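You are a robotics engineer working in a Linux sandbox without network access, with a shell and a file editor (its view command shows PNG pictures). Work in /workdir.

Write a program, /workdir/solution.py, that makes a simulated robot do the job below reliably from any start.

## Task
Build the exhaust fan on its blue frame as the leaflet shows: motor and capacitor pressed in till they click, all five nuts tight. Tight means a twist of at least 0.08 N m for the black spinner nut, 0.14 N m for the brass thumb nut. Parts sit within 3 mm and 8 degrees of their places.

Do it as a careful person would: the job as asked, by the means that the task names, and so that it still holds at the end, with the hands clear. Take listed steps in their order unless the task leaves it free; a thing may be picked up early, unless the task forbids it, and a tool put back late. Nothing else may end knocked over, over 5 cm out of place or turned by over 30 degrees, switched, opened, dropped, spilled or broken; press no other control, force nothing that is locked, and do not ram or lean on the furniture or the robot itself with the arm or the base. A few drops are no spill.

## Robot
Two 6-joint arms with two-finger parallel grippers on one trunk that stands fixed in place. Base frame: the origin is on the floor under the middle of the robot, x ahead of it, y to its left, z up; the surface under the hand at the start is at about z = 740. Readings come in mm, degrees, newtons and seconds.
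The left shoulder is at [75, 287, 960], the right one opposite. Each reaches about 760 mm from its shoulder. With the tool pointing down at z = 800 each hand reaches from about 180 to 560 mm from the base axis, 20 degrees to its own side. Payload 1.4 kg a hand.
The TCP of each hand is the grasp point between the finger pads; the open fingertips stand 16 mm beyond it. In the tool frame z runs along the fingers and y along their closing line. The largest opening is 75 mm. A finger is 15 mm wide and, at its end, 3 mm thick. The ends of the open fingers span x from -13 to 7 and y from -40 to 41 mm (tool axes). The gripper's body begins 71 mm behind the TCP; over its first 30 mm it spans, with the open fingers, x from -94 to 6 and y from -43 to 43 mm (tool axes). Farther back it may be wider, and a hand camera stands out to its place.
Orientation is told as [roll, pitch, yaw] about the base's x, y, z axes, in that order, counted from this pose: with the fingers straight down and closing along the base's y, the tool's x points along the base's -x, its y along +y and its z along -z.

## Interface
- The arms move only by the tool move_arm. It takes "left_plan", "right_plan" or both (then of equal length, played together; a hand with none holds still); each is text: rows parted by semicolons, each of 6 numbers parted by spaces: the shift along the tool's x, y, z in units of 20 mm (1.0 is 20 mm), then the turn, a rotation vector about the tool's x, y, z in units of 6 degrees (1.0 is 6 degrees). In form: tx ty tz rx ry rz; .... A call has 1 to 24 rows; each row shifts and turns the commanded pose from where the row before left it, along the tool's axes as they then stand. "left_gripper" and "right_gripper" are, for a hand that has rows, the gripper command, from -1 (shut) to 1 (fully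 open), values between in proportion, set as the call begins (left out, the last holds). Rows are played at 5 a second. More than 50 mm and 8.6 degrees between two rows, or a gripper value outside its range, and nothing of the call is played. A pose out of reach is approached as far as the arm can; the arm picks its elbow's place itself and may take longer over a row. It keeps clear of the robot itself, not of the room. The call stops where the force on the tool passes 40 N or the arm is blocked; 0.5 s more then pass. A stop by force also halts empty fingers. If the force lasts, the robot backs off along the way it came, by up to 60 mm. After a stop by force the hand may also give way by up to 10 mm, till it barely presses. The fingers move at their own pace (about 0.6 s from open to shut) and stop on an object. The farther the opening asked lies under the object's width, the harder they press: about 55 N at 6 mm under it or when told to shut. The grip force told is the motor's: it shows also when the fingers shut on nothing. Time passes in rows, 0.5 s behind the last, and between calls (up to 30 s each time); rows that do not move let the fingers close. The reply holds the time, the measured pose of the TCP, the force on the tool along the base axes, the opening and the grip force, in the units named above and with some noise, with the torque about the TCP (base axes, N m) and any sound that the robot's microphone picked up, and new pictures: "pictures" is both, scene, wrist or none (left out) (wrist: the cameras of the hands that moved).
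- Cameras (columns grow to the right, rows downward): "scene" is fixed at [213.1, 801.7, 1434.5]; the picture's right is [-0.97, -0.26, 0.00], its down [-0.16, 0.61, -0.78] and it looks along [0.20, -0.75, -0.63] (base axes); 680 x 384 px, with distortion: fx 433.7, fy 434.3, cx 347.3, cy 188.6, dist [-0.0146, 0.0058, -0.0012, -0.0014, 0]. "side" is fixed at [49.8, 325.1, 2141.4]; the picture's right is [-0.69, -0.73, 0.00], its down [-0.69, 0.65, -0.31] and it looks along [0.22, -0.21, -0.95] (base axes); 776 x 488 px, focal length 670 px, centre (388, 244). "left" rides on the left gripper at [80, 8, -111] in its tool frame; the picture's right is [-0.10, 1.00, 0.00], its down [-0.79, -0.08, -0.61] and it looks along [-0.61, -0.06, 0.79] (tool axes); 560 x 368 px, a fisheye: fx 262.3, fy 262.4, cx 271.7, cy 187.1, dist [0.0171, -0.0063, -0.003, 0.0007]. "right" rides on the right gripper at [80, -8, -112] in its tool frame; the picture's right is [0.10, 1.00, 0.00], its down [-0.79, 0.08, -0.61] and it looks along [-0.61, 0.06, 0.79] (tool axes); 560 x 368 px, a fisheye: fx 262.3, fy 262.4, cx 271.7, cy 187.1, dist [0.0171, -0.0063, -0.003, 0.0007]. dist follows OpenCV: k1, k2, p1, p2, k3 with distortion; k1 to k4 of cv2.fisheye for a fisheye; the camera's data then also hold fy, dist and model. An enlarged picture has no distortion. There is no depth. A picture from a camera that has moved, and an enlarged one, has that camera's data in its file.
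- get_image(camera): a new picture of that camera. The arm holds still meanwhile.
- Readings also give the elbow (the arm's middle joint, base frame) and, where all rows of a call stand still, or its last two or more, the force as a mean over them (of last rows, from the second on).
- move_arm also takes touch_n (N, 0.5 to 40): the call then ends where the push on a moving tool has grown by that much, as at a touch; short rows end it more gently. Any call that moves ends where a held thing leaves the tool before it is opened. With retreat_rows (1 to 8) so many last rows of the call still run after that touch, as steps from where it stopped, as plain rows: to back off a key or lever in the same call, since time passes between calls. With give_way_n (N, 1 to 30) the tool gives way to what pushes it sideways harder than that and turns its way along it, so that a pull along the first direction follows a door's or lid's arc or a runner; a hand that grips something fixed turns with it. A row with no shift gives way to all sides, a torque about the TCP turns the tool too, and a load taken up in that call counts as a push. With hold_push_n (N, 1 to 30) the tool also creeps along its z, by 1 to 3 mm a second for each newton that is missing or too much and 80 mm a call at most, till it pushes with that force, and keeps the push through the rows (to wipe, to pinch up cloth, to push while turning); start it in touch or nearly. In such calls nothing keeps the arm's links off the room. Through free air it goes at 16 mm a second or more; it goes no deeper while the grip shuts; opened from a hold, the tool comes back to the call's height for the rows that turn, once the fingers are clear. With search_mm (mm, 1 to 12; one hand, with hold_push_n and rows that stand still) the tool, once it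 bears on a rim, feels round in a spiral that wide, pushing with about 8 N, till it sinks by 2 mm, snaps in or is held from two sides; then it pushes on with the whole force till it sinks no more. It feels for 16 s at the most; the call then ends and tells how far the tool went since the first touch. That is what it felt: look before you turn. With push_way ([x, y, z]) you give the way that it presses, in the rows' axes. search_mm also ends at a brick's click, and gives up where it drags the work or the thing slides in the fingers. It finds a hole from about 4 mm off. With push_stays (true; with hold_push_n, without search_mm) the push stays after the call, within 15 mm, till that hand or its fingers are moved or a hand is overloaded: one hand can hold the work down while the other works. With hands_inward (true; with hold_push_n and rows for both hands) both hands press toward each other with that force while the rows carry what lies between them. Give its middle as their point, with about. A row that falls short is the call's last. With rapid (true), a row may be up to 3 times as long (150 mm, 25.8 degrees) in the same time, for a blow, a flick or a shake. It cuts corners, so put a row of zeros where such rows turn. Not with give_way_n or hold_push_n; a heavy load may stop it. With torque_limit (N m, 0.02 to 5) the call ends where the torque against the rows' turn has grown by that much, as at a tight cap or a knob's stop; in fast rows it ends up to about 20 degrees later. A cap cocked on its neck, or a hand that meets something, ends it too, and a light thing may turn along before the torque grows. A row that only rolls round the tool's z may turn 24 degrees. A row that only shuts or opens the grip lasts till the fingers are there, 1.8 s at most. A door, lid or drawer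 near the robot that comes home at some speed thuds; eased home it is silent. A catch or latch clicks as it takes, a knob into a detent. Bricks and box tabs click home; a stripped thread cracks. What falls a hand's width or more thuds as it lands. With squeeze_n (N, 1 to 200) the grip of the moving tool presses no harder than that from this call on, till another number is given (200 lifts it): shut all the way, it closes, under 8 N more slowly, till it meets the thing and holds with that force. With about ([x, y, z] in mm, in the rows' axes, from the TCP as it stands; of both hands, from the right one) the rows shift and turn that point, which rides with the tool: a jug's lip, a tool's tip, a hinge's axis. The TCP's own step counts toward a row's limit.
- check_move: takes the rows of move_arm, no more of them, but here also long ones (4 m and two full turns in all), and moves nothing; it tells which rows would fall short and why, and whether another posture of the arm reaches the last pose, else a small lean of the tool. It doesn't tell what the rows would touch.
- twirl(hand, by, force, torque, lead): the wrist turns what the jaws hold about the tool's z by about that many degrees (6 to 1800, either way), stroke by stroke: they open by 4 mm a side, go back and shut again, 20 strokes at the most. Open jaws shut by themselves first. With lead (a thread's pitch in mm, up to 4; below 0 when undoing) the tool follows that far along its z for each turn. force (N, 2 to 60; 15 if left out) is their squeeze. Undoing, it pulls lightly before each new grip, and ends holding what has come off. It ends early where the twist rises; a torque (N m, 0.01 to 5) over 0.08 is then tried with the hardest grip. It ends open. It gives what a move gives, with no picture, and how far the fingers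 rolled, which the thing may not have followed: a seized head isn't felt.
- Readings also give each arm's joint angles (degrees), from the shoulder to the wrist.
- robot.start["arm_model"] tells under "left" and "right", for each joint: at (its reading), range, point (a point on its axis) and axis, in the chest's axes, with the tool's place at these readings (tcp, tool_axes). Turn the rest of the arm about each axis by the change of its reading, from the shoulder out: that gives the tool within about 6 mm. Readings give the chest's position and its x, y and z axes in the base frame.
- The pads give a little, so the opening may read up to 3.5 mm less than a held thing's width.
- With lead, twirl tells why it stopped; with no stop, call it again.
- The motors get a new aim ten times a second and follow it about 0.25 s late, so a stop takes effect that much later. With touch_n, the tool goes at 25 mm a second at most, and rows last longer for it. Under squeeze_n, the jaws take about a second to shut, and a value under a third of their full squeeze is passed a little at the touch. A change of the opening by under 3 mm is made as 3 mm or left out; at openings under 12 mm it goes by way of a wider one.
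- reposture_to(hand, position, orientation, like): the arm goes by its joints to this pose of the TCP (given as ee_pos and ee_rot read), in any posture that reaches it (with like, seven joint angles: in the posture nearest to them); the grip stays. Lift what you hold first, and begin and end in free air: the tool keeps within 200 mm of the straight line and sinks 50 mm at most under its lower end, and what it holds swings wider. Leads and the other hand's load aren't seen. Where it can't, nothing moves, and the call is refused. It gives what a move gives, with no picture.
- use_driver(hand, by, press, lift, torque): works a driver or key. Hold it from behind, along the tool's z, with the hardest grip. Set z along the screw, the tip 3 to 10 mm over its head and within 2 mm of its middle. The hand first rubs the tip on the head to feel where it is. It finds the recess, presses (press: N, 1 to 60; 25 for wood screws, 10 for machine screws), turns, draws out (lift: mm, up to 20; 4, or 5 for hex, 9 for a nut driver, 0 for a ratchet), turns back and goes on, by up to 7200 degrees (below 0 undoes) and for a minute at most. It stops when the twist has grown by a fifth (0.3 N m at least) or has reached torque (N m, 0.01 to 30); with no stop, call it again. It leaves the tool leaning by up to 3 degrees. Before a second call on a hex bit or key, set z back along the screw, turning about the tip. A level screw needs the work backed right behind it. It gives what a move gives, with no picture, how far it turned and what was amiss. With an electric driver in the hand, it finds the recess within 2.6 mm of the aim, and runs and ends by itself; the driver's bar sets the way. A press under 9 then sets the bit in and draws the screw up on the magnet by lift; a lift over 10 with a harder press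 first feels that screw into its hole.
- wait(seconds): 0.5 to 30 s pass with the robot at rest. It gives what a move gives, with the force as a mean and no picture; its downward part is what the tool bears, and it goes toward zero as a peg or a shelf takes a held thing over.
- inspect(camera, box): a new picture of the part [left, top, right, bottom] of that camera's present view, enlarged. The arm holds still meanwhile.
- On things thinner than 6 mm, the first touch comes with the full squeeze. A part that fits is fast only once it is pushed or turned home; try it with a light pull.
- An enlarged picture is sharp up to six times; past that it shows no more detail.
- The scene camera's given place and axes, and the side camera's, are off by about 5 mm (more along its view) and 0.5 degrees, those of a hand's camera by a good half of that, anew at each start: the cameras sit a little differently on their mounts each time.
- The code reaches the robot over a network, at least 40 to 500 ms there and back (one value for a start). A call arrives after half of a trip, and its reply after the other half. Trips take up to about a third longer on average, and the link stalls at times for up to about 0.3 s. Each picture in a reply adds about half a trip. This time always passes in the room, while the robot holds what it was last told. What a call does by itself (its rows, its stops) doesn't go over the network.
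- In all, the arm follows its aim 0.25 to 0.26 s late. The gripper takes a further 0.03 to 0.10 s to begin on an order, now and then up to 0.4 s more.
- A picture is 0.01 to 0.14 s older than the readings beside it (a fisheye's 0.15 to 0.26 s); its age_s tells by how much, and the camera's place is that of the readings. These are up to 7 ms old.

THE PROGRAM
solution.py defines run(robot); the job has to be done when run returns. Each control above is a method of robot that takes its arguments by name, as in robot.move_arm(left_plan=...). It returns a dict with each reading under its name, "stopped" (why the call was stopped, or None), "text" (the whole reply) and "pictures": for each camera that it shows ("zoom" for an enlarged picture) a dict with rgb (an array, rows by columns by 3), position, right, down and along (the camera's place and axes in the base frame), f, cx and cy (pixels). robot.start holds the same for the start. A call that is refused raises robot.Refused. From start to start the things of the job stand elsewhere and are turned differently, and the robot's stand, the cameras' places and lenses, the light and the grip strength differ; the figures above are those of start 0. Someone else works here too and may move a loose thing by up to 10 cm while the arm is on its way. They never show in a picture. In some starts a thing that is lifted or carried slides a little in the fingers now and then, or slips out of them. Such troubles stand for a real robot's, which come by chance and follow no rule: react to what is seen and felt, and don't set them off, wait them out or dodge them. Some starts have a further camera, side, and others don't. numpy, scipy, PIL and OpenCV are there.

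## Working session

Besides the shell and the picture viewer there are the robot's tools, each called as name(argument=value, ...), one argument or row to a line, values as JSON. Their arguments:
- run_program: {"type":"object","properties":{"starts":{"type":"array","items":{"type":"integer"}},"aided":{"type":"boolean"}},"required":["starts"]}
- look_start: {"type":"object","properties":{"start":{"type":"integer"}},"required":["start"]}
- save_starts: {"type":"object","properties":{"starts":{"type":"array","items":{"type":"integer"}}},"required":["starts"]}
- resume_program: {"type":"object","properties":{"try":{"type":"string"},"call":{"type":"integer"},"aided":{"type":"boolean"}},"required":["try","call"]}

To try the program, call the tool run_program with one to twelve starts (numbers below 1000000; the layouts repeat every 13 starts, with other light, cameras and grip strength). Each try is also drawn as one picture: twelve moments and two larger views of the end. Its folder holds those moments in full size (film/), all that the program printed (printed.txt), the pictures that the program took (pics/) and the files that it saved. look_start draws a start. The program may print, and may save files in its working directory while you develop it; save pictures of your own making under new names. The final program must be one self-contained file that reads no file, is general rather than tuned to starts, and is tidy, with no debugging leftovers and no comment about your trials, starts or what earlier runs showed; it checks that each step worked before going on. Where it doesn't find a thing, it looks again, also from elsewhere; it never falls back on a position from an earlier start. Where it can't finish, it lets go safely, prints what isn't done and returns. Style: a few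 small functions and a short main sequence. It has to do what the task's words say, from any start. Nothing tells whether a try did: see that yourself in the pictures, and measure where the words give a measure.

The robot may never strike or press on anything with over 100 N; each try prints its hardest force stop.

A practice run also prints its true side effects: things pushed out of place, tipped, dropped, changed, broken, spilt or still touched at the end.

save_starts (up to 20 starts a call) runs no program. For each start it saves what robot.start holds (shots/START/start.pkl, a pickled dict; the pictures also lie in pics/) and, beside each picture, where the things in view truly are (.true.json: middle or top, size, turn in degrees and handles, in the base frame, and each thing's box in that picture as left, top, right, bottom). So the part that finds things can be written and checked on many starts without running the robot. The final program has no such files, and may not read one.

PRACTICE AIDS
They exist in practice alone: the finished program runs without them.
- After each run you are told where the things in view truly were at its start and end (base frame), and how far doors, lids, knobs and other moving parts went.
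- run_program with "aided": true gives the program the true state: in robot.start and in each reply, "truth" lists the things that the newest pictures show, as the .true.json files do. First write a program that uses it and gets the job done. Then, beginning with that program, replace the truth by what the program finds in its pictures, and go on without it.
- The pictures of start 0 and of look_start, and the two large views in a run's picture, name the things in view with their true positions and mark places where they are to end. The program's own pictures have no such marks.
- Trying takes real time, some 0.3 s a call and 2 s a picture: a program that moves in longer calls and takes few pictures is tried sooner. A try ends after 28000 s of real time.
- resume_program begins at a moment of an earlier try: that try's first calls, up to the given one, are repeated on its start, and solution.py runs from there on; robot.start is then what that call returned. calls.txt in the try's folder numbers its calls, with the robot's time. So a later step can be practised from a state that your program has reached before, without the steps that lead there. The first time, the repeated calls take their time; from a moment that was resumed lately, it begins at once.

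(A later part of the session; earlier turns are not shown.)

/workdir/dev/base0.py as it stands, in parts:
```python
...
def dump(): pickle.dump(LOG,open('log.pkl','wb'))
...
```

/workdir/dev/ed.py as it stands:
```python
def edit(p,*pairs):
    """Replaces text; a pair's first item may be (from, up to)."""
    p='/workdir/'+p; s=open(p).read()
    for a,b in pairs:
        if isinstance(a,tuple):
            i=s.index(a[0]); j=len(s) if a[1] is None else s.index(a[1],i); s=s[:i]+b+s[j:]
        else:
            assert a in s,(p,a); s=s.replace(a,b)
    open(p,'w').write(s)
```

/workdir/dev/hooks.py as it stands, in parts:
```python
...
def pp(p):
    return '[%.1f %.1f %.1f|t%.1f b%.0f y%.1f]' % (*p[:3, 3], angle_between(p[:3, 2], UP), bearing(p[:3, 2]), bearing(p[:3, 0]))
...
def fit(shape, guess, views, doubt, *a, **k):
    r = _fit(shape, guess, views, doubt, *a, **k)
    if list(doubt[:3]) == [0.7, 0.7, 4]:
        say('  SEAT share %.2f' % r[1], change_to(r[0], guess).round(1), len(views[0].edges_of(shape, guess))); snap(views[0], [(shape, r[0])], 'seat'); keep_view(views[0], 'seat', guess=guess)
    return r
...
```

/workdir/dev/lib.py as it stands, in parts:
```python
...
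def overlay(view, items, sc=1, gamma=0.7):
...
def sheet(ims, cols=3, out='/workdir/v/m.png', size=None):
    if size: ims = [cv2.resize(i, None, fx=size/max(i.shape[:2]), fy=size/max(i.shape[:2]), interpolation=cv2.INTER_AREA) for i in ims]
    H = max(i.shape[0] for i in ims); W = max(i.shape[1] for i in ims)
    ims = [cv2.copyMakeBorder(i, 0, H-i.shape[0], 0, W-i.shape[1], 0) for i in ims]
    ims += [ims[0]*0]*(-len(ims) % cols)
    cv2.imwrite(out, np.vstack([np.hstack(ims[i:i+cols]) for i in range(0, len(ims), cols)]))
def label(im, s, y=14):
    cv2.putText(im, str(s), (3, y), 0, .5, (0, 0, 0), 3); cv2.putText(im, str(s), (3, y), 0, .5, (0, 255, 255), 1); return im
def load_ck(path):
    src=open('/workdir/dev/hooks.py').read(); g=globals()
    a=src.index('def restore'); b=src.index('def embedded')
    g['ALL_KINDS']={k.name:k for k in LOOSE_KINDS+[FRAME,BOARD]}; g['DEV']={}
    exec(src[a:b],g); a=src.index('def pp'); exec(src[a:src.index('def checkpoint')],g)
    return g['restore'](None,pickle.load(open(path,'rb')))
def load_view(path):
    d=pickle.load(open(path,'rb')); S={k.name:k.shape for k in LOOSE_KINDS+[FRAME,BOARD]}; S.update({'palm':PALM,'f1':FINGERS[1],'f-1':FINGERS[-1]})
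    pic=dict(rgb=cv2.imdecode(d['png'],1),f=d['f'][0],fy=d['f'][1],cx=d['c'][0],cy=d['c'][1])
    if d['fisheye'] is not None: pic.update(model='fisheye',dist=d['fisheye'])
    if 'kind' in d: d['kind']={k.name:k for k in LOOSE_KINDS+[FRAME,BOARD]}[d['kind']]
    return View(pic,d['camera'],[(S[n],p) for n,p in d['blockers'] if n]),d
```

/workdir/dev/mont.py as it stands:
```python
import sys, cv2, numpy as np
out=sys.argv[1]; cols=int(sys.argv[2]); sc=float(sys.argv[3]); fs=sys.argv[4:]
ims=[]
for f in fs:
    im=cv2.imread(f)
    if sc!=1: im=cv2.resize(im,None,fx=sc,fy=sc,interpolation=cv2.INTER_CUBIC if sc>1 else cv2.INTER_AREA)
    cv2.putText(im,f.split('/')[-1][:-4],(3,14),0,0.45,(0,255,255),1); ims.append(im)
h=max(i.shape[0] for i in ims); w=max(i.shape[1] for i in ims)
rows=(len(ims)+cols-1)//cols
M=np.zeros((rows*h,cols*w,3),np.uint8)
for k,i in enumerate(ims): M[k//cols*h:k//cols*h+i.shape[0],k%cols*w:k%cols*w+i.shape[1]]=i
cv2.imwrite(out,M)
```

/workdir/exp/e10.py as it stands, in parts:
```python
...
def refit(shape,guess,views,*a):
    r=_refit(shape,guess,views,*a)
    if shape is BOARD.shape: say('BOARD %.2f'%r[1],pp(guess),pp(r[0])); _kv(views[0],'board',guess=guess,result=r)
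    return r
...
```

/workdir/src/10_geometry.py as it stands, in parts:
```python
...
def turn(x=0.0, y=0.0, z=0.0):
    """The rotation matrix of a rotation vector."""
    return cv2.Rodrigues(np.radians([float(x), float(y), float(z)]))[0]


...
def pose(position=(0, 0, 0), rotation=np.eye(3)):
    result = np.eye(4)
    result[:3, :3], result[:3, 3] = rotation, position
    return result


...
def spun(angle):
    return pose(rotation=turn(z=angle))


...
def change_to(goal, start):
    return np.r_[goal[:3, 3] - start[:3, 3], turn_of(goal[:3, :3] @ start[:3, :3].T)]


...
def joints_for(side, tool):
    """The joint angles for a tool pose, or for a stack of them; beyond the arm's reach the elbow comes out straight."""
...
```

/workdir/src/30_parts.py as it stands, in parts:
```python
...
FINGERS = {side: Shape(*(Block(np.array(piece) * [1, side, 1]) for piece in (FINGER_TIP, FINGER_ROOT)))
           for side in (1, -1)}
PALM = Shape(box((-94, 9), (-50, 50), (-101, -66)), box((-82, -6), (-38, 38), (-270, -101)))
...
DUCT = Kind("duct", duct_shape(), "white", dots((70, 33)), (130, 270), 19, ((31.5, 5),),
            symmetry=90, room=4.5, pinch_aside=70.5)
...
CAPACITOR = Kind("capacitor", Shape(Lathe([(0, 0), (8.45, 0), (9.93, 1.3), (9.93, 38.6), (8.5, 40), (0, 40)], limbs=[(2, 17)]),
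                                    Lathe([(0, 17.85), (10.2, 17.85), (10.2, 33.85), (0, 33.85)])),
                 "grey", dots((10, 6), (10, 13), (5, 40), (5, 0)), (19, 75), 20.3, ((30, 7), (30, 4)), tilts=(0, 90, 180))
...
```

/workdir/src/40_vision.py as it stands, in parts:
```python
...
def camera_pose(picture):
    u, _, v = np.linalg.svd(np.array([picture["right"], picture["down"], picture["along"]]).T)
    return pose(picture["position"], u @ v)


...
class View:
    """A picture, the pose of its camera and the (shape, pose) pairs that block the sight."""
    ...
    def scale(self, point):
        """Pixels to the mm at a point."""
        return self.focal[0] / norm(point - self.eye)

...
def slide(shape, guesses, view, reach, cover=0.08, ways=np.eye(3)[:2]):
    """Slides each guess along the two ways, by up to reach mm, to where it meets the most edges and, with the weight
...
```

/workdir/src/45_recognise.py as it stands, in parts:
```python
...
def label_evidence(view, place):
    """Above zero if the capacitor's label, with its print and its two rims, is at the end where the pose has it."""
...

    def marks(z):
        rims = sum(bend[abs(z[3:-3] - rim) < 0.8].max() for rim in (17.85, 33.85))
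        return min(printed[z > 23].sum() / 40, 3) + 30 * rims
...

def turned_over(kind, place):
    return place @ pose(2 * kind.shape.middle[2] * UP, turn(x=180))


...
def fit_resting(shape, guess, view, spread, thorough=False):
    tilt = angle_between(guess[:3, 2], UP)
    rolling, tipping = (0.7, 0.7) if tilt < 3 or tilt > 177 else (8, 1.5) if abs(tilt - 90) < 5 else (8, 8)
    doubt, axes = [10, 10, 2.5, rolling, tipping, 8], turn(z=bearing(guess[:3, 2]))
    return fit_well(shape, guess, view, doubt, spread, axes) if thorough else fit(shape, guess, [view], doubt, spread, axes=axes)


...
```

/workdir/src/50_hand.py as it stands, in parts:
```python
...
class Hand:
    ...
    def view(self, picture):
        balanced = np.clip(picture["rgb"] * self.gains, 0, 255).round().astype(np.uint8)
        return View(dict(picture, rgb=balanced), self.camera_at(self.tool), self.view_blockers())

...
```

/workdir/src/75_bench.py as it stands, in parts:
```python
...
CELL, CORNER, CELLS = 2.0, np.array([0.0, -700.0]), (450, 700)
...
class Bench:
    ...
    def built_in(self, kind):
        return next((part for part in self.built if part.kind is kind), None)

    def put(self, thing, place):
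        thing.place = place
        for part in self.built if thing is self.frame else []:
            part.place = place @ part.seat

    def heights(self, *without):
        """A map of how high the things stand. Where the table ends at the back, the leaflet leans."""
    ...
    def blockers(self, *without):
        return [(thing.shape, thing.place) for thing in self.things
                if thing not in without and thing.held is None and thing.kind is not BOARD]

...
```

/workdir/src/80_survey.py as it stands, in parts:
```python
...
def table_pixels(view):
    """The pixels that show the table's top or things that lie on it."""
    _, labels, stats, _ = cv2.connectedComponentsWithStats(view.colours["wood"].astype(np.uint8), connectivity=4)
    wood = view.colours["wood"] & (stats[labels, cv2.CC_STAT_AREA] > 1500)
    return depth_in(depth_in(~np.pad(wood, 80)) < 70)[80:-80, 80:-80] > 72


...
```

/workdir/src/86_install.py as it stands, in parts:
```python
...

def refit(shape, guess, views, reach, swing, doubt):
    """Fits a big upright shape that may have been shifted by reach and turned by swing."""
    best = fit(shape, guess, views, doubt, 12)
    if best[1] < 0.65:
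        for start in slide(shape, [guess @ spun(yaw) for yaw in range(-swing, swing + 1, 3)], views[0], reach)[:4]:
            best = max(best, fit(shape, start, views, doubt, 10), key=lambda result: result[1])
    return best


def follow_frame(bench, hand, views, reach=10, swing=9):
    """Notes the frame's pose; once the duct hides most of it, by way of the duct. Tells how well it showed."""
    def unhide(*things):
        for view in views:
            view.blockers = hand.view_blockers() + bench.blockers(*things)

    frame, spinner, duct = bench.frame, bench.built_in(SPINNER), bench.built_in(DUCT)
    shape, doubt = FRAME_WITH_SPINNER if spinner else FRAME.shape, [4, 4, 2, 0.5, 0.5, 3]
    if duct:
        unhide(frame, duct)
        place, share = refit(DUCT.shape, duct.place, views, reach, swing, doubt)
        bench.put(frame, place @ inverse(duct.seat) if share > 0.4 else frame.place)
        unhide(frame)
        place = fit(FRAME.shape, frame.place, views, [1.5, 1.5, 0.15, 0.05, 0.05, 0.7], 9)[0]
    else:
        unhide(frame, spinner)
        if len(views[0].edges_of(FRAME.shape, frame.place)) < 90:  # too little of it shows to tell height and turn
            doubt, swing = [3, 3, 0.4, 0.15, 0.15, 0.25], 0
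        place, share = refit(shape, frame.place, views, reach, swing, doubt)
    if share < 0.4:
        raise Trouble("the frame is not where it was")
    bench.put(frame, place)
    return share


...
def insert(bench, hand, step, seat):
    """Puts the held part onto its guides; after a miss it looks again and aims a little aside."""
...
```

View /workdir/v/m.png

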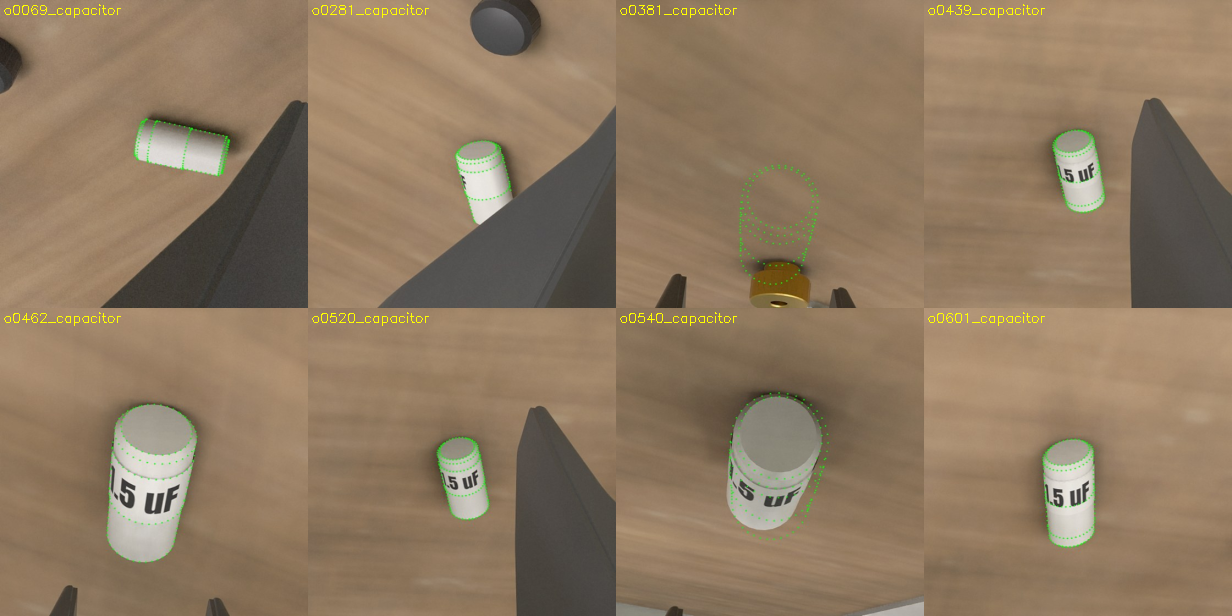

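```bash
cd /workdir && R=runs/040_start2; ls $R | grep -E "frame0|seat|lost" | tr '\n' ' ' | cut -c1-1500; echo; python3 - <<'EOF'
import json
for t in json.load(open('/workdir/shots/2/pics/000_scene.true.json')):
    if 'frame' in t['name'] or 'collar' in t['name']: print(t)
EOF
sed -n '390,404p;636,650p' $R/dev.txt | cut -c1-150
```

```text
o0107_frame0.jpg o0108_frame0.jpg o0379_frame0.jpg o0384_frame0.jpg o0390_frame0.jpg o0396_frame0.jpg o0407_frame0.jpg o0407_seat.jpg o0470_frame0.jpg o0471_frame0.jpg o0568_frame0.jpg o0573_frame0.jpg o0583_frame0.jpg o0583_seat.jpg o0605_frame0.jpg o0610_frame0.jpg o0617_frame0.jpg o0617_seat.jpg o0638_frame0.jpg o0643_frame0.jpg o0649_frame0.jpg o0649_seat.jpg o0669_frame0.jpg o0674_frame0.jpg o0710_frame0.jpg o0710_seat.jpg o0731_frame0.jpg o0736_frame0.jpg o0742_frame0.jpg o0748_frame0.jpg o0754_frame0.jpg o0761_frame0.jpg o0761_seat.jpg o0783_frame0.jpg o0788_frame0.jpg o0795_frame0.jpg o0795_seat.jpg o0814_frame0.jpg o0819_frame0.jpg o0826_frame0.jpg o0826_seat.jpg o0848_frame0.jpg o0853_frame0.jpg o0860_frame0.jpg o0860_seat.jpg o0878_frame0.jpg o0882_frame0.jpg o0887_frame0.jpg o0894_frame0.jpg o0894_seat.jpg o0913_frame0.jpg o0918_frame0.jpg o0925_frame0.jpg o0925_seat.jpg o0976_frame0.jpg o0981_frame0.jpg o1015_frame0.jpg o1015_seat.jpg o1067_frame0.jpg o1072_frame0.jpg o1107_frame0.jpg o1107_seat.jpg o1160_frame0.jpg o1165_frame0.jpg o1205_lost.jpg o1211_lost.jpg o1215_lost.jpg o1219_lost.jpg o1223_lost.jpg o1227_lost.jpg o1231_frame0.jpg o1232_frame0.jpg o1260_frame0.jpg o1283_frame0.jpg o1283_seat.jpg v0407_seat.pkl v0583_seat.pkl v0617_seat.pkl v0649_seat.pkl v0710_seat.pkl v0761_seat.pkl v0795_seat.pkl v0826_seat.pkl v0860_seat.pkl v0894_seat.pkl v0925_seat.pkl v1015_seat.pkl v1107_seat.pkl v1283_seat.pkl 

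1205.6 #675   LOWER in rel [-0.8  0.6  5.5] [-0.1  0.3  0.1] F [1.7 3.9 7.7] strain [-0.1  3.7 -3.3] w 25.0 
1210.9 #676     sweep -95->110 v16 [-0.4 -0.1 -0.2] Tz 0.05 w 25.0  
1222.5 #680     sweep -110->110 v16 [ 1.4  1.5 -0.4] Tz 0.1 w 24.1  
1234.6 #684     sweep -110->110 v16 [ 1.2  1.7 -1. ] Tz 0.08 w 24.4  
1243.5 #686     sweep -108->110 v16 [ 1.5  2.  -1. ] Tz 0.07 w 24.7  
1253.0 #688     sweep -108->110 v16 [ 0.1  1.6 -1.4] Tz 0.09 w 24.8  
1262.5 #690     sweep -108->110 v16 [ 1.5  3.6 -0.6] Tz 0.07 w 24.8  
1272.8 #694     sweep -109->110 v16 [2.2 1.4 0.9] Tz 0.08 w 24.6  
1282.6 #696     sweep -108->111 v16 [ 1.9  2.1 -0.7] Tz 0.07 w 24.3  
1298.5 #699     sweep -108->110 v7 [ 0.8  4.  -1. ] Tz 0.06 w 24.7  
1313.5 #702 STOPPED move_arm stopped in row 9 (right hand): the torque grew by the amount asked; the commanded pose is now the measured one
1313.5 #702     sweep -108->92 v7 [-0.7 10.5 -0.3] Tz -0.06 w 24.2 STOP 
1319.8 #705     sweep -110->-109 v2 [ 1.9 -1.   0.9] Tz 0.37 w 24.8  
1324.8 #710   frame share 0.59 moved [-7.4 12.3 -0.3  0.3 -0.1 -4.3] [356.0 0.0 740.2|t0.1 b-172 y175.8] [([352.0, 5.0, 789.0], 177.0, 2)]
1324.8 #710   SEAT share 0.90 [ 0.1 -0.1  0.   0.  -0.1  0. ] 102
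2166.6 #1166   LOWER in rel [ 0.4 -1.1  7.4] [-0.1  0.1  0.1] F [4.2 6.5 6.5] strain [ 3.8  2.8 -7. ] w 21.7 
2168.5 #1167     sweep 92->108 v16 [-0.3  0.2  2.6] Tz 0.07 w 21.7  
2181.3 #1171     sweep -111->109 v16 [ 2.1 -0.8 -0.1] Tz 0.06 w 21.2  
2190.9 #1173     sweep -110->109 v16 [ 3.2  2.1 -3.4] Tz 0.07 w 21.4  
2203.2 #1177     sweep -110->109 v16 [ 4.7  2.4 -1.8] Tz 0.09 w 21.8  
2213.4 #1179     sweep -110->109 v16 [ 3.1  5.5 -1.4] Tz 0.05 w 21.2  
2225.2 #1183     sweep -111->109 v16 [ 2.7  4.6 -0.4] Tz 0.05 w 21.7  
2236.2 #1186     sweep -110->109 v16 [ 5.6  3.4 -0.8] Tz 0.06 w 21.7  
2247.3 #1188     sweep -110->109 v16 [ 4.1  3.3 -1.4] Tz 0.06 w 21.2  
2257.0 #1190     sweep -109->109 v16 [5.9 3.6 0.1] Tz 0.1 w 21.6  
2273.3 #1193     sweep -109->109 v7 [ 2.3  1.8 -0. ] Tz 0.07 w 21.7  
2289.1 #1196 STOPPED move_arm stopped in row 7 (right hand): the torque grew by the amount asked; the commanded pose is now the measured one
2289.1 #1196     sweep -109->82 v7 [ 2.7  1.8 -0.9] Tz -0.29 w 21.2 STOP 
2296.0 #1200     sweep -110->-109 v2 [ 1.3 -0.3  2.6] Tz 0.37 w 21.7  
2301.0 #1205 TROUBLE the frame is not where it was ['whole', 'run', 'persevere', 'persevere', 'install', 'check_seat', 'follow_frame', 'follow_frame']Traceback (most recent call last):
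  File "<stdin>", line 3, in <module>
TypeError: string indices must be integers, not 'str'
```

```bash
cd /workdir && R=runs/040_start2; python3 dev/mont.py v/m.png 3 0.75 $R/o0674_frame0.jpg $R/o0710_frame0.jpg $R/o0783_frame0.jpg $R/o1205_lost.jpg $R/o1219_lost.jpg $R/o1232_frame0.jpg; python3 - <<'EOF'
import json
d=json.load(open('/workdir/shots/2/pics/000_scene.true.json'))
print(d.keys())
for k,v in d.items():
    if isinstance(v,list):
        for t in v:
            if 'frame' in t['name'] or 'collar' in t['name']: print(t)
EOF
```

```text
dict_keys(['time_s', 'things'])
{'name': 'blue exhaust fan frame', 'centre': [584.0, 14.0, 791.0], 'size': [160.0, 160.0, 101.0], 'yaw': -168.0, 'tilt': 0, 'foot_top_z': [740.0, 841.0], 'box': [342, 146, 410, 217]}
{'name': 'yellow shaft collar', 'centre': [409.0, -356.0, 746.0], 'size': [17.0, 17.0, 12.0], 'yaw': 64.0, 'tilt': 0, 'foot_top_z': [740.0, 752.0], 'box': [294, 308, 303, 319]}
```

View /workdir/v/m.png

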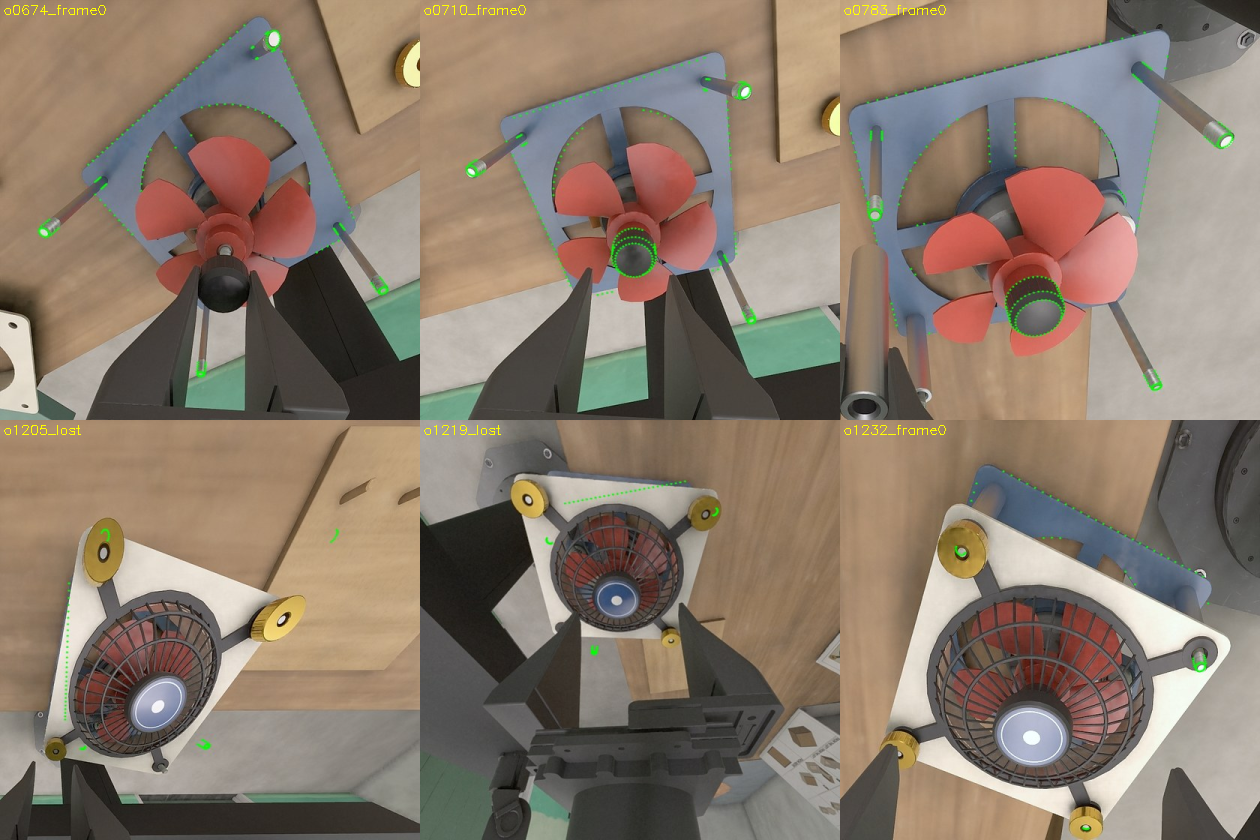

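```bash
cd /workdir && ls runs/040_start2/ck* runs/040_start1/ck* | tr '\n' ' '; cat > dev/t12.py <<'EOF'
exec(open('/workdir/dev/lib.py').read())
ims=[]
for f in sys.argv[1:]:
    b=load_ck(f); h=b.heights()
    im=np.zeros(CELLS+(3,),np.uint8); im[b.bare]=(60,120,160); im[(h>741)]=(im[h>741]*0.5+(100,60,0)).astype(np.uint8)
    for x in range(100,900,100): im[int(x/CELL),::3]=255
    for y in range(-600,601,100): im[::3,int((y+700)/CELL)]=255
    ims.append(label(im[::-1,::-1][40:400,60:640].copy(),f[5:]))
sheet(ims,2)
EOF
python3 dev/t12.py runs/040_start2/ck_95_j2.pkl runs/040_start2/ck_325_j5.pkl runs/040_start1/ck_105_j2.pkl runs/040_start1/ck_311_j5.pkl
```

```text
runs/040_start1/ck_105_j2.pkl runs/040_start1/ck_200_j3.pkl runs/040_start1/ck_241_j4.pkl runs/040_start1/ck_311_j5.pkl runs/040_start1/ck_375_j6.pkl runs/040_start1/ck_42_j1.pkl runs/040_start2/ck_1015_j17.pkl runs/040_start2/ck_1107_j18.pkl runs/040_start2/ck_1283_j19.pkl runs/040_start2/ck_229_j3.pkl runs/040_start2/ck_271_j4.pkl runs/040_start2/ck_325_j5.pkl runs/040_start2/ck_407_j6.pkl runs/040_start2/ck_42_j1.pkl runs/040_start2/ck_583_j7.pkl runs/040_start2/ck_617_j8.pkl runs/040_start2/ck_649_j9.pkl runs/040_start2/ck_710_j10.pkl runs/040_start2/ck_761_j11.pkl runs/040_start2/ck_795_j12.pkl runs/040_start2/ck_826_j13.pkl runs/040_start2/ck_860_j14.pkl runs/040_start2/ck_894_j15.pkl runs/040_start2/ck_925_j16.pkl runs/040_start2/ck_95_j2.pkl 
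```

View /workdir/v/m.png

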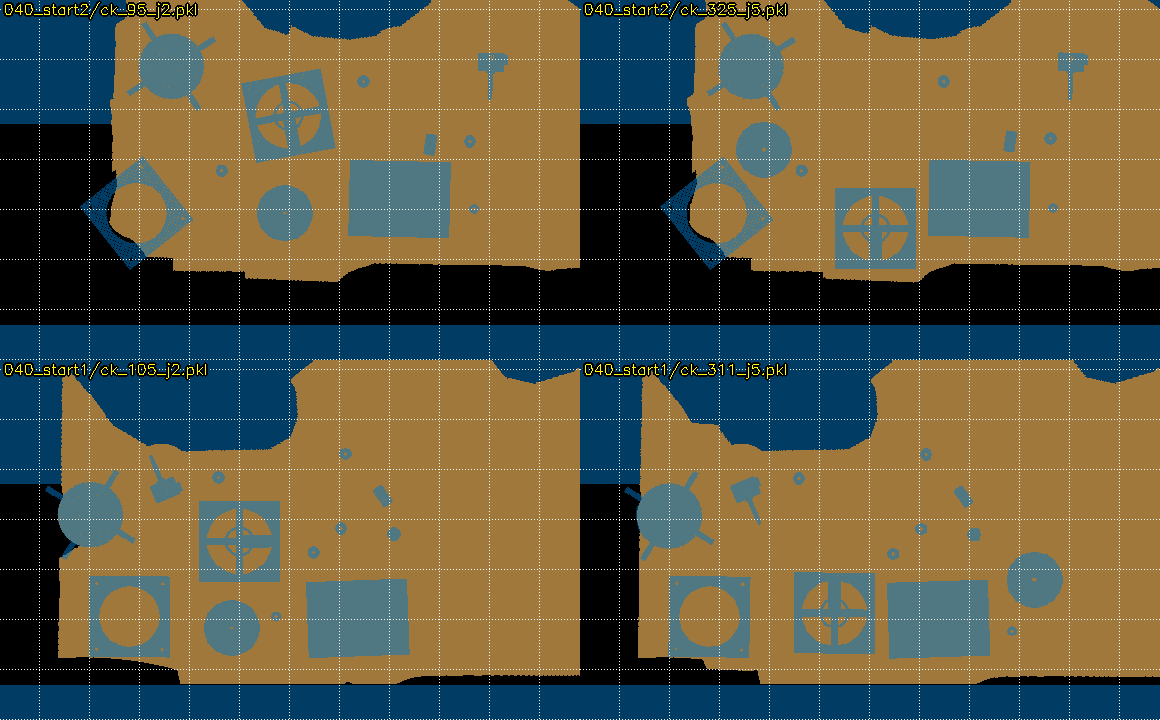

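```bash
cd /workdir && ls runs/040_start2/pics | head -70 | tr '\n' ' '; python3 - <<'EOF'
import json,glob
for f in sorted(glob.glob('/workdir/runs/040_start2/pics/*.json'))[:120]:
    if 'zoom' in f or 'true' in f: continue
    d=json.load(open(f)); print(f[-20:], d.get('position'))
EOF
```

```text
000_left.json 000_left.png 000_right.json 000_right.png 000_scene.json 000_scene.png 000_side.json 000_side.png 005_zoom.json 005_zoom.png 006_left.json 006_left.png 007_zoom.json 007_zoom.png 011_zoom.json 011_zoom.png 015_zoom.json 015_zoom.png 018_zoom.json 018_zoom.png 022_zoom.json 022_zoom.png 026_zoom.json 026_zoom.png 032_zoom.json 032_zoom.png 033_right.json 033_right.png 034_zoom.json 034_zoom.png 038_zoom.json 038_zoom.png 042_zoom.json 042_zoom.png 045_zoom.json 045_zoom.png 049_zoom.json 049_zoom.png 053_zoom.json 053_zoom.png 058_left.json 058_left.png 059_zoom.json 059_zoom.png 060_zoom.json 060_zoom.png 064_left.json 064_left.png 065_zoom.json 065_zoom.png 067_zoom.json 067_zoom.png 071_left.json 071_left.png 072_zoom.json 072_zoom.png 073_zoom.json 073_zoom.png 078_left.json 078_left.png 083_right.json 083_right.png 084_zoom.json 084_zoom.png 085_zoom.json 085_zoom.png 087_zoom.json 087_zoom.png 088_zoom.json 088_zoom.png 2/pics/000_left.json [180.9, 91.7, 1103.6]
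/pics/000_right.json [170.0, -479.5, 1075.2]
/pics/000_scene.json [523.6, -752.3, 1534.6]
2/pics/000_side.json [223.5, -52.1, 1848.1]
2/pics/006_left.json [334.0, 163.7, 1070.5]
/pics/033_right.json [387.7, -113.8, 1016.5]
2/pics/058_left.json [272.8, 294.1, 1075.3]
2/pics/064_left.json [413.4, 280.5, 1039.2]
2/pics/071_left.json [386.8, 135.8, 1024.9]
2/pics/078_left.json [248.7, 116.3, 1057.9]
/pics/083_right.json [271.0, -164.3, 1060.3]
/pics/096_right.json [251.2, -307.3, 1063.0]
/pics/107_right.json [377.0, -298.6, 1052.3]
/pics/111_right.json [455.7, -291.5, 1004.5]
/pics/117_right.json [410.2, -174.5, 1015.8]
/pics/1310_left.json [272.9, 294.8, 1075.4]
/pics/1313_left.json [411.8, 281.1, 1038.9]
/pics/1316_left.json [386.1, 134.8, 1025.0]
/pics/1319_left.json [250.2, 115.4, 1059.5]
pics/1323_right.json [273.4, -162.2, 1062.0]
pics/1326_right.json [249.1, -306.1, 1064.0]
2/pics/140_left.json [273.7, 294.7, 1072.3]
2/pics/144_left.json [413.5, 281.2, 1040.1]
2/pics/151_left.json [387.4, 133.8, 1024.7]
2/pics/156_left.json [248.5, 115.7, 1061.3]
/pics/161_right.json [271.5, -167.0, 1060.5]
```

```bash
cd /workdir && cat > dev/t13.py <<'EOF'
exec(open('/workdir/dev/lib.py').read())
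import json
ims=[]
for n in sys.argv[2:]:
    f='/workdir/runs/%s/pics/%s'%(sys.argv[1],n); d=json.load(open(f+'.json')); d['rgb']=cv2.imread(f+'.png')[...,::-1].copy()
    v=View(d,camera_pose(d)); t=table_pixels(v); im=overlay(v,[])
    cs,_=cv2.findContours(t.astype(np.uint8),cv2.RETR_LIST,cv2.CHAIN_APPROX_NONE); cv2.drawContours(im,cs,-1,(0,255,0),1)
    ims.append(label(im,n))
sheet(ims,2)
EOF
python3 dev/t13.py 040_start2 058_left 078_left 083_right 096_right
```

```text
(no output)
```

View /workdir/v/m.png

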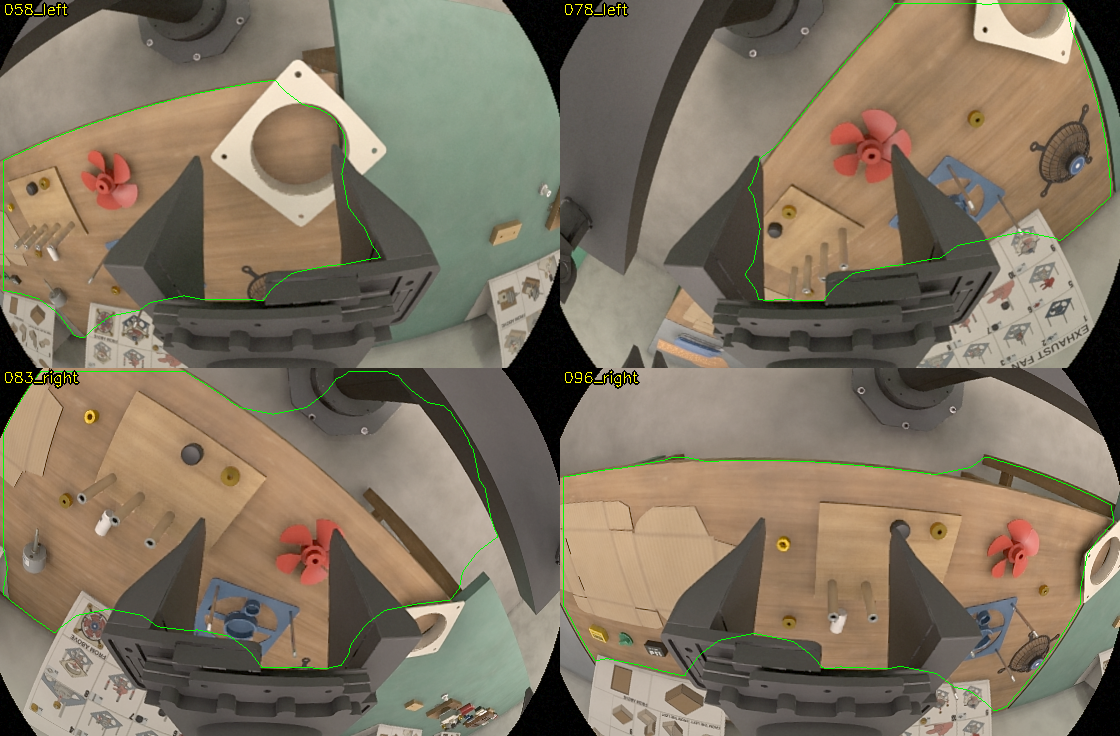

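```bash
cd /workdir && df -h . | tail -1 && du -sh runs; cat >> dev/lib.py <<'EOF'
def view_at(run, call, ck, offset=0):
    """The view that a call of a run gave, and its bench (hands as at that call)."""
    import json
    L=pickle.load(open('/workdir/runs/%s/log.pkl'%run,'rb')); b=load_ck('/workdir/runs/%s/%s'%(run,ck))
    n,k,r,p=L[call-1-offset]; meta=list(p.values())[0]; h=b.hands[int(k['camera']=='right')]
    h.reply=[q[2] for q in L[:call-offset] if h.side+'_ee_pos' in q[2]][-1]; h.angles=joints_for(h.side,h.reading)
    for f in _g.glob('/workdir/runs/%s/pics/*.json'%run):
        if 'true' in f: continue
        d=json.load(open(f))
        if np.allclose(d['position'],meta['position'],atol=0.06) and np.allclose(d['along'],meta['along'],atol=2e-4) and abs(d['f']-meta['f'])<0.1:
            return h.view(dict(meta,rgb=cv2.imread(f[:-4]+'png')[...,::-1])),b,h
EOF
cat > dev/t14.py <<'EOF'
exec(open('/workdir/dev/lib.py').read())
import re
run=sys.argv[1]; ims=[]
for l in open('/workdir/runs/%s/dev.txt'%run):
    m=re.search(r'#(\d+)   examine capacitor mark ([\d.]+) \[([-\d.]+) ([-\d.]+) ([-\d.]+)\|t([\d.]+) b(-?\d+)',l)
    if m and float(m[2])>0.5 and (int(m[1])>250):
        c=int(m[1]); r=view_at(run,c,sys.argv[2])
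        if r is None: print(c,'no pic'); continue
        v,b,h=r
        g=pose([float(m[i]) for i in (3,4,5)],turn(z=float(m[7]))@turn(y=float(m[6])))
        g,s=fit_resting(CAPACITOR.shape,g,v,8,True); o,s2=fit_resting(CAPACITOR.shape,turned_over(CAPACITOR,g),v,8,True)
        print(c,pp(g),'share %.2f %.2f'%(s,s2),'evidence %.2f %.2f'%(label_evidence(v,g),label_evidence(v,o)),'scale %.1f'%v.scale(g[:3,3]))
        pickle.dump((v.rgb,v.focal,v.centre,v.camera,g,h.tool,h.opening),open('/workdir/v/cap_%s_%d.pkl'%(run,c),'wb'))
EOF
python3 dev/t14.py 040_start1 ck_311_j5.pkl; python3 dev/t14.py 040_start2 ck_325_j5.pkl
```

```text
/dev/vda        252G  3.4G   78G   5% /
1.6G	runs
264 [570.0 -174.8 751.4|t90.2 b-145 y34.3] share 0.59 0.52 evidence 1.11 -1.27 scale 3.4
281 [563.4 -175.2 748.9|t89.5 b-145 y-144.7] share 0.64 0.64 evidence 4.47 -4.54 scale 3.2
439 [585.7 -228.7 746.4|t91.7 b21 y-156.5] share 0.70 0.68 evidence 1.15 -0.08 scale 3.7
462 [628.9 -215.1 745.8|t89.4 b-160 y-162.0] share 0.74 0.58 evidence 9.22 -9.19 scale 6.0
520 [623.5 -213.6 744.0|t88.6 b-159 y-159.0] share 0.68 0.71 evidence -0.59 0.36 scale 3.4
595 [585.5 -228.7 746.3|t91.6 b21 y-151.7] share 0.67 0.68 evidence 0.78 0.32 scale 3.7
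601 [589.9 -229.5 745.0|t91.2 b21 y-160.6] share 0.68 0.71 evidence 0.36 -0.52 scale 3.9
617 [628.8 -215.7 744.5|t89.2 b-160 y-161.0] share 0.76 0.57 evidence 3.62 -5.74 scale 6.0
675 [585.1 -228.7 746.9|t91.4 b21 y-151.9] share 0.66 0.67 evidence 0.55 -0.73 scale 3.7
681 [589.5 -229.7 745.0|t91.2 b21 y-159.6] share 0.68 0.71 evidence 0.36 -1.11 scale 3.9
696 [628.3 -214.4 744.7|t89.3 b-160 y-162.6] share 0.76 0.58 evidence 6.26 -6.05 scale 6.1
295 [556.1 -283.3 749.4|t89.4 b171 y170.6] share 0.57 0.58 evidence 4.75 -4.84 scale 2.0
306 [554.7 -285.5 747.0|t89.2 b171 y172.1] share 0.53 0.55 evidence 5.07 -5.05 scale 3.3
311 [556.2 -283.1 748.1|t89.7 b171 y171.3] share 0.70 0.73 evidence 4.65 -4.61 scale 2.7
411 [557.8 -284.8 748.1|t89.7 b171 y174.6] share 0.72 0.54 evidence 15.81 -15.42 scale 6.5
417 [557.7 -282.1 748.8|t89.7 b171 y171.2] share 0.75 0.55 evidence 18.89 -17.79 scale 9.9
436 [551.7 -222.5 749.8|t89.5 b-90 y-89.8] share 0.74 0.54 evidence 17.94 -16.01 scale 8.7
440 [549.8 -221.8 747.5|t89.6 b-89 y-94.7] share 0.78 0.66 evidence 11.85 -11.80 scale 6.5
444 [550.4 -222.4 747.3|t89.7 b-89 y-82.1] share 0.76 0.58 evidence 4.94 -4.65 scale 9.5
466 [552.4 -87.0 748.8|t89.8 b-90 y-89.8] share 0.79 0.61 evidence 12.65 -12.63 scale 8.7
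486 [551.6 -82.8 751.1|t90.3 b-89 y92.4] share 0.76 0.66 evidence 3.92 -3.80 scale 4.4
525 [552.2 -86.9 747.8|t89.7 b-90 y-95.5] share 0.81 0.66 evidence 12.02 -11.86 scale 6.7
529 [552.4 -88.0 747.7|t89.8 b-90 y-92.7] share 0.76 0.68 evidence 4.82 -4.87 scale 9.6
549 [400.7 127.8 745.1|t0.4 b-149 y-130.1] share 0.70 0.78 evidence 2.13 -2.17 scale 8.4
554 [400.7 123.9 739.0|t0.5 b-73 y-66.1] share 0.75 0.56 evidence 10.84 -11.44 scale 7.9
558 [400.4 123.2 738.8|t0.5 b-74 y-62.1] share 0.74 0.50 evidence 15.93 -15.78 scale 9.3
```

```bash
cd /workdir && python3 - <<'EOF'
import sys; sys.path.insert(0,'dev')
from ed import edit
edit('src/45_recognise.py',
(("    def marks(z):","\n\ndef turned_over"), '''    def rims(z):
        return sum(bend[abs(z[3:-3] - rim) < 0.8].max() for rim in (17.85, 33.85))
    return printed @ (heights - 20) / (printed.sum() + 40) + 30 * (rims(heights) - rims(40 - heights))
'''))
EOF
python3 dev/t14.py 040_start1 ck_311_j5.pkl | cut -c1-110; cat > dev/t15.py <<'EOF'
exec(open('/workdir/dev/lib.py').read())
run='040_start2'
for f in ['v1205','v1211','v1215','v1219','v1223','v1227']:
    v,d=load_view('/workdir/runs/%s/%s_frame.pkl'%(run,f)); b=load_ck('/workdir/runs/%s/ck_1107_j18.pkl'%run); b.put(b.frame,d['frame'])
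    duct=b.built_in(DUCT); hand=[x for x in v.blockers if x[0] in (PALM,FINGERS[1],FINGERS[-1])]; v.blockers=hand+b.blockers(b.frame,duct)
    for bl in (v.blockers,hand):
      v.blockers=bl
      for reach,swing in ((20,21),(45,21),(120,45)):
        t=time.time(); p,s=refit(DUCT.shape,duct.place,[v],reach,swing,[4,4,2,.5,.5,3]); print(f,len(bl),reach,'%.2f'%s,change_to(p,duct.place).round(1),'%.1fs'%(time.time()-t))
EOF
python3 dev/t15.py
```

```text
264 [570.0 -174.8 751.4|t90.2 b-145 y34.3] share 0.59 0.52 evidence 0.55 -0.74 scale 3.4
281 [563.4 -175.2 748.9|t89.5 b-145 y-144.7] share 0.64 0.64 evidence 9.37 -9.75 scale 3.2
439 [585.7 -228.7 746.4|t91.7 b21 y-156.5] share 0.70 0.68 evidence -1.32 2.29 scale 3.7
462 [628.9 -215.1 745.8|t89.4 b-160 y-162.0] share 0.74 0.58 evidence 11.51 -11.59 scale 6.0
520 [623.5 -213.6 744.0|t88.6 b-159 y-159.0] share 0.68 0.71 evidence 1.80 -2.08 scale 3.4
595 [585.5 -228.7 746.3|t91.6 b21 y-151.7] share 0.67 0.68 evidence -1.69 2.72 scale 3.7
601 [589.9 -229.5 745.0|t91.2 b21 y-160.6] share 0.68 0.71 evidence -2.04 1.79 scale 3.9
617 [628.8 -215.7 744.5|t89.2 b-160 y-161.0] share 0.76 0.57 evidence 5.87 -8.07 scale 6.0
675 [585.1 -228.7 746.9|t91.4 b21 y-151.9] share 0.66 0.67 evidence -1.88 1.65 scale 3.7
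681 [589.5 -229.7 745.0|t91.2 b21 y-159.6] share 0.68 0.71 evidence -2.05 1.21 scale 3.9
696 [628.3 -214.4 744.7|t89.3 b-160 y-162.6] share 0.76 0.58 evidence 8.49 -8.37 scale 6.1
v1205 17 20 0.33 [ -4.4  13.    0.7   0.2   0.1 -12.1] 0.4s
v1205 17 45 0.48 [-13.4  15.1   1.    0.2  -0.1 -12.3] 0.5s
v1205 17 120 0.43 [-17.8  15.2   0.5   0.2  -0.   -9.5] 0.8s
v1205 3 20 0.30 [ -4.2  12.9   0.5   0.2   0.  -12.1] 0.3s
v1205 3 45 0.45 [-18.8  14.8   0.1   0.1   0.   -9.9] 0.4s
v1205 3 120 0.63 [-18.9  16.2   0.9   0.2  -0.1 -12.1] 0.6s
v1211 17 20 0.38 [-16.   13.6  -0.3   0.   -0.  -12.1] 0.5s
v1211 17 45 0.23 [-16.1  21.8  -0.1   0.   -0.   -2.7] 0.5s
v1211 17 120 0.22 [-28.7  19.9   0.3   0.   -0.  -10.1] 0.8s
v1211 3 20 0.31 [-14.1  10.2  -0.3  -0.    0.  -15.1] 0.3s
v1211 3 45 0.26 [-1.1  0.4 -0.2 -0.   0.  -0.5] 0.4s
v1211 3 120 0.30 [-34.8  18.   -0.3   0.    0.  -12. ] 0.6s
v1215 17 20 0.27 [-12.4   6.6  -0.5  -0.    0.   -3.3] 0.4s
v1215 17 45 0.57 [-17.5  11.9  -0.3  -0.1   0.1  -9.6] 0.5s
v1215 17 120 0.38 [-29.8  14.7   0.5  -0.   -0.  -11.9] 0.8s
v1215 3 20 0.44 [-16.5  12.2  -0.   -0.1   0.   -8.9] 0.3s
v1215 3 45 0.68 [-19.6  12.6  -0.5   0.   -0.1 -11.9] 0.4s
v1215 3 120 0.52 [-19.1  13.1  -0.7   0.    0.   -9. ] 0.6s
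v1219 17 20 0.25 [ -7.1  17.6   0.6  -0.   -0.  -16.5] 0.5s
v1219 17 45 0.32 [-16.8  20.6   0.1   0.    0.  -15.2] 0.5s
v1219 17 120 0.32 [-15.3  19.3   0.5  -0.   -0.  -15.2] 0.8s
v1219 3 20 0.38 [-13.3  14.5   0.2   0.    0.  -12.1] 0.3s
v1219 3 45 0.22 [ 0.3  0.8 -0.1 -0.   0.  -1. ] 0.4s
v1219 3 120 0.24 [-28.6  32.1   0.2   0.    0.  -14.6] 0.7s
v1223 17 20 0.30 [-17.7   4.9   0.3   0.    0.  -12.3] 0.4s
v1223 17 45 0.53 [-17.7  12.4  -0.2  -0.1   0.   -9.3] 0.5s
v1223 17 120 0.20 [-18.3  -7.8   0.   -0.   -0.    0.4] 0.8s
v1223 3 20 0.41 [-16.5   7.9   0.1   0.   -0.   -7.6] 0.3s
v1223 3 45 0.48 [-18.2  12.8  -0.6  -0.    0.   -9.3] 0.4s
v1223 3 120 0.48 [-19.1  13.3  -0.8   0.   -0.   -9.2] 0.6s
v1227 17 20 0.38 [-14.7  14.1  -0.4  -0.   -0.  -12.9] 0.5s
v1227 17 45 0.35 [-2.2 -4.3  0.2  0.  -0.   0.1] 0.5s
v1227 17 120 0.35 [-2.2 -4.3  0.2  0.  -0.   0.1] 0.8s
v1227 3 20 0.37 [-12.6  13.8  -0.1   0.   -0.  -12.8] 0.3s
v1227 3 45 0.25 [-1.1 -2.9  0.4 -0.  -0.  -1.1] 0.3s
v1227 3 120 0.40 [-33.7  18.5  -0.1  -0.   -0.  -12.4] 0.6s
```

```bash
cd /workdir && python3 - <<'EOF'
import sys; sys.path.insert(0,'dev')
from ed import edit
edit('src/86_install.py',
(("def refit","def follow_frame"), '''def refit(shape, guess, views, reach, swing, doubt):
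    """Fits a big upright shape that may have been shifted by reach and turned by swing."""
    def slid(place, reach, swing, step):
        return slide(shape, [place @ spun(yaw) for yaw in np.arange(-swing, swing + 0.1, step)], views[0], reach)

    best = fit(shape, guess, views, doubt, 12)
    for coarse in slid(guess, reach, swing, 3)[:4] if best[1] < 0.65 else []:
        for fine in slid(coarse, 6 + reach / 10, min(swing, 4.5), 1.5)[:2]:
            rough = fit(shape, fine, views, 2 * np.array(doubt), 14)[0]
            best = max(best, fit(shape, rough, views, doubt, 8), key=lambda result: result[1])
    return best


'''))
edit('dev/t15.py',("for bl in (v.blockers,hand):","for bl in (v.blockers,):"))
EOF
python3 dev/t15.py
```

```text
v1205 17 20 0.41 [ -6.6  13.5   1.3   0.1  -0.3 -12.2] 1.1s
v1205 17 45 0.67 [-19.   16.5   1.3   0.3  -0.4 -12.1] 1.3s
v1205 17 120 0.67 [-19.   16.5   1.3   0.3  -0.4 -12.1] 1.8s
v1211 17 20 0.69 [-21.6  14.9   0.    0.2  -0.2 -12.1] 1.4s
v1211 17 45 0.42 [-27.6  16.3  -0.8   0.    0.2 -11.9] 1.4s
v1211 17 120 0.67 [-21.7  14.9   0.4   0.2   0.1 -12.1] 1.7s
v1215 17 20 0.56 [-17.9  11.1   0.6  -0.2   0.3  -9.5] 1.3s
v1215 17 45 0.67 [-19.5  12.2  -0.3  -0.3  -0.4 -11.9] 1.3s
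v1215 17 120 0.56 [-17.7  11.5  -0.   -0.2   0.2  -9.6] 1.7s
v1219 17 20 0.47 [-17.2  20.2   2.1  -0.3   0.   -6.7] 1.4s
v1219 17 45 0.49 [-17.2  20.3  -0.5  -0.    0.2 -11.3] 1.5s
v1219 17 120 0.62 [-18.4  15.7  -1.    0.1  -0.2 -12. ] 1.8s
v1223 17 20 0.64 [-19.6  12.5  -0.9  -0.1  -0.4 -12.1] 1.3s
v1223 17 45 0.65 [-19.6  12.5  -0.9  -0.1  -0.4 -12.1] 1.3s
v1223 17 120 0.50 [-26.4  14.2  -1.2  -0.   -0.2 -12. ] 1.8s
v1227 17 20 0.64 [-21.6  15.4  -0.9   0.3  -0.5 -12.1] 1.3s
v1227 17 45 0.46 [-33.3  18.5  -1.5  -0.   -0.2 -12.6] 1.3s
v1227 17 120 0.47 [-20.4  15.2  -1.9  -0.   -0.  -16.1] 1.7s
```

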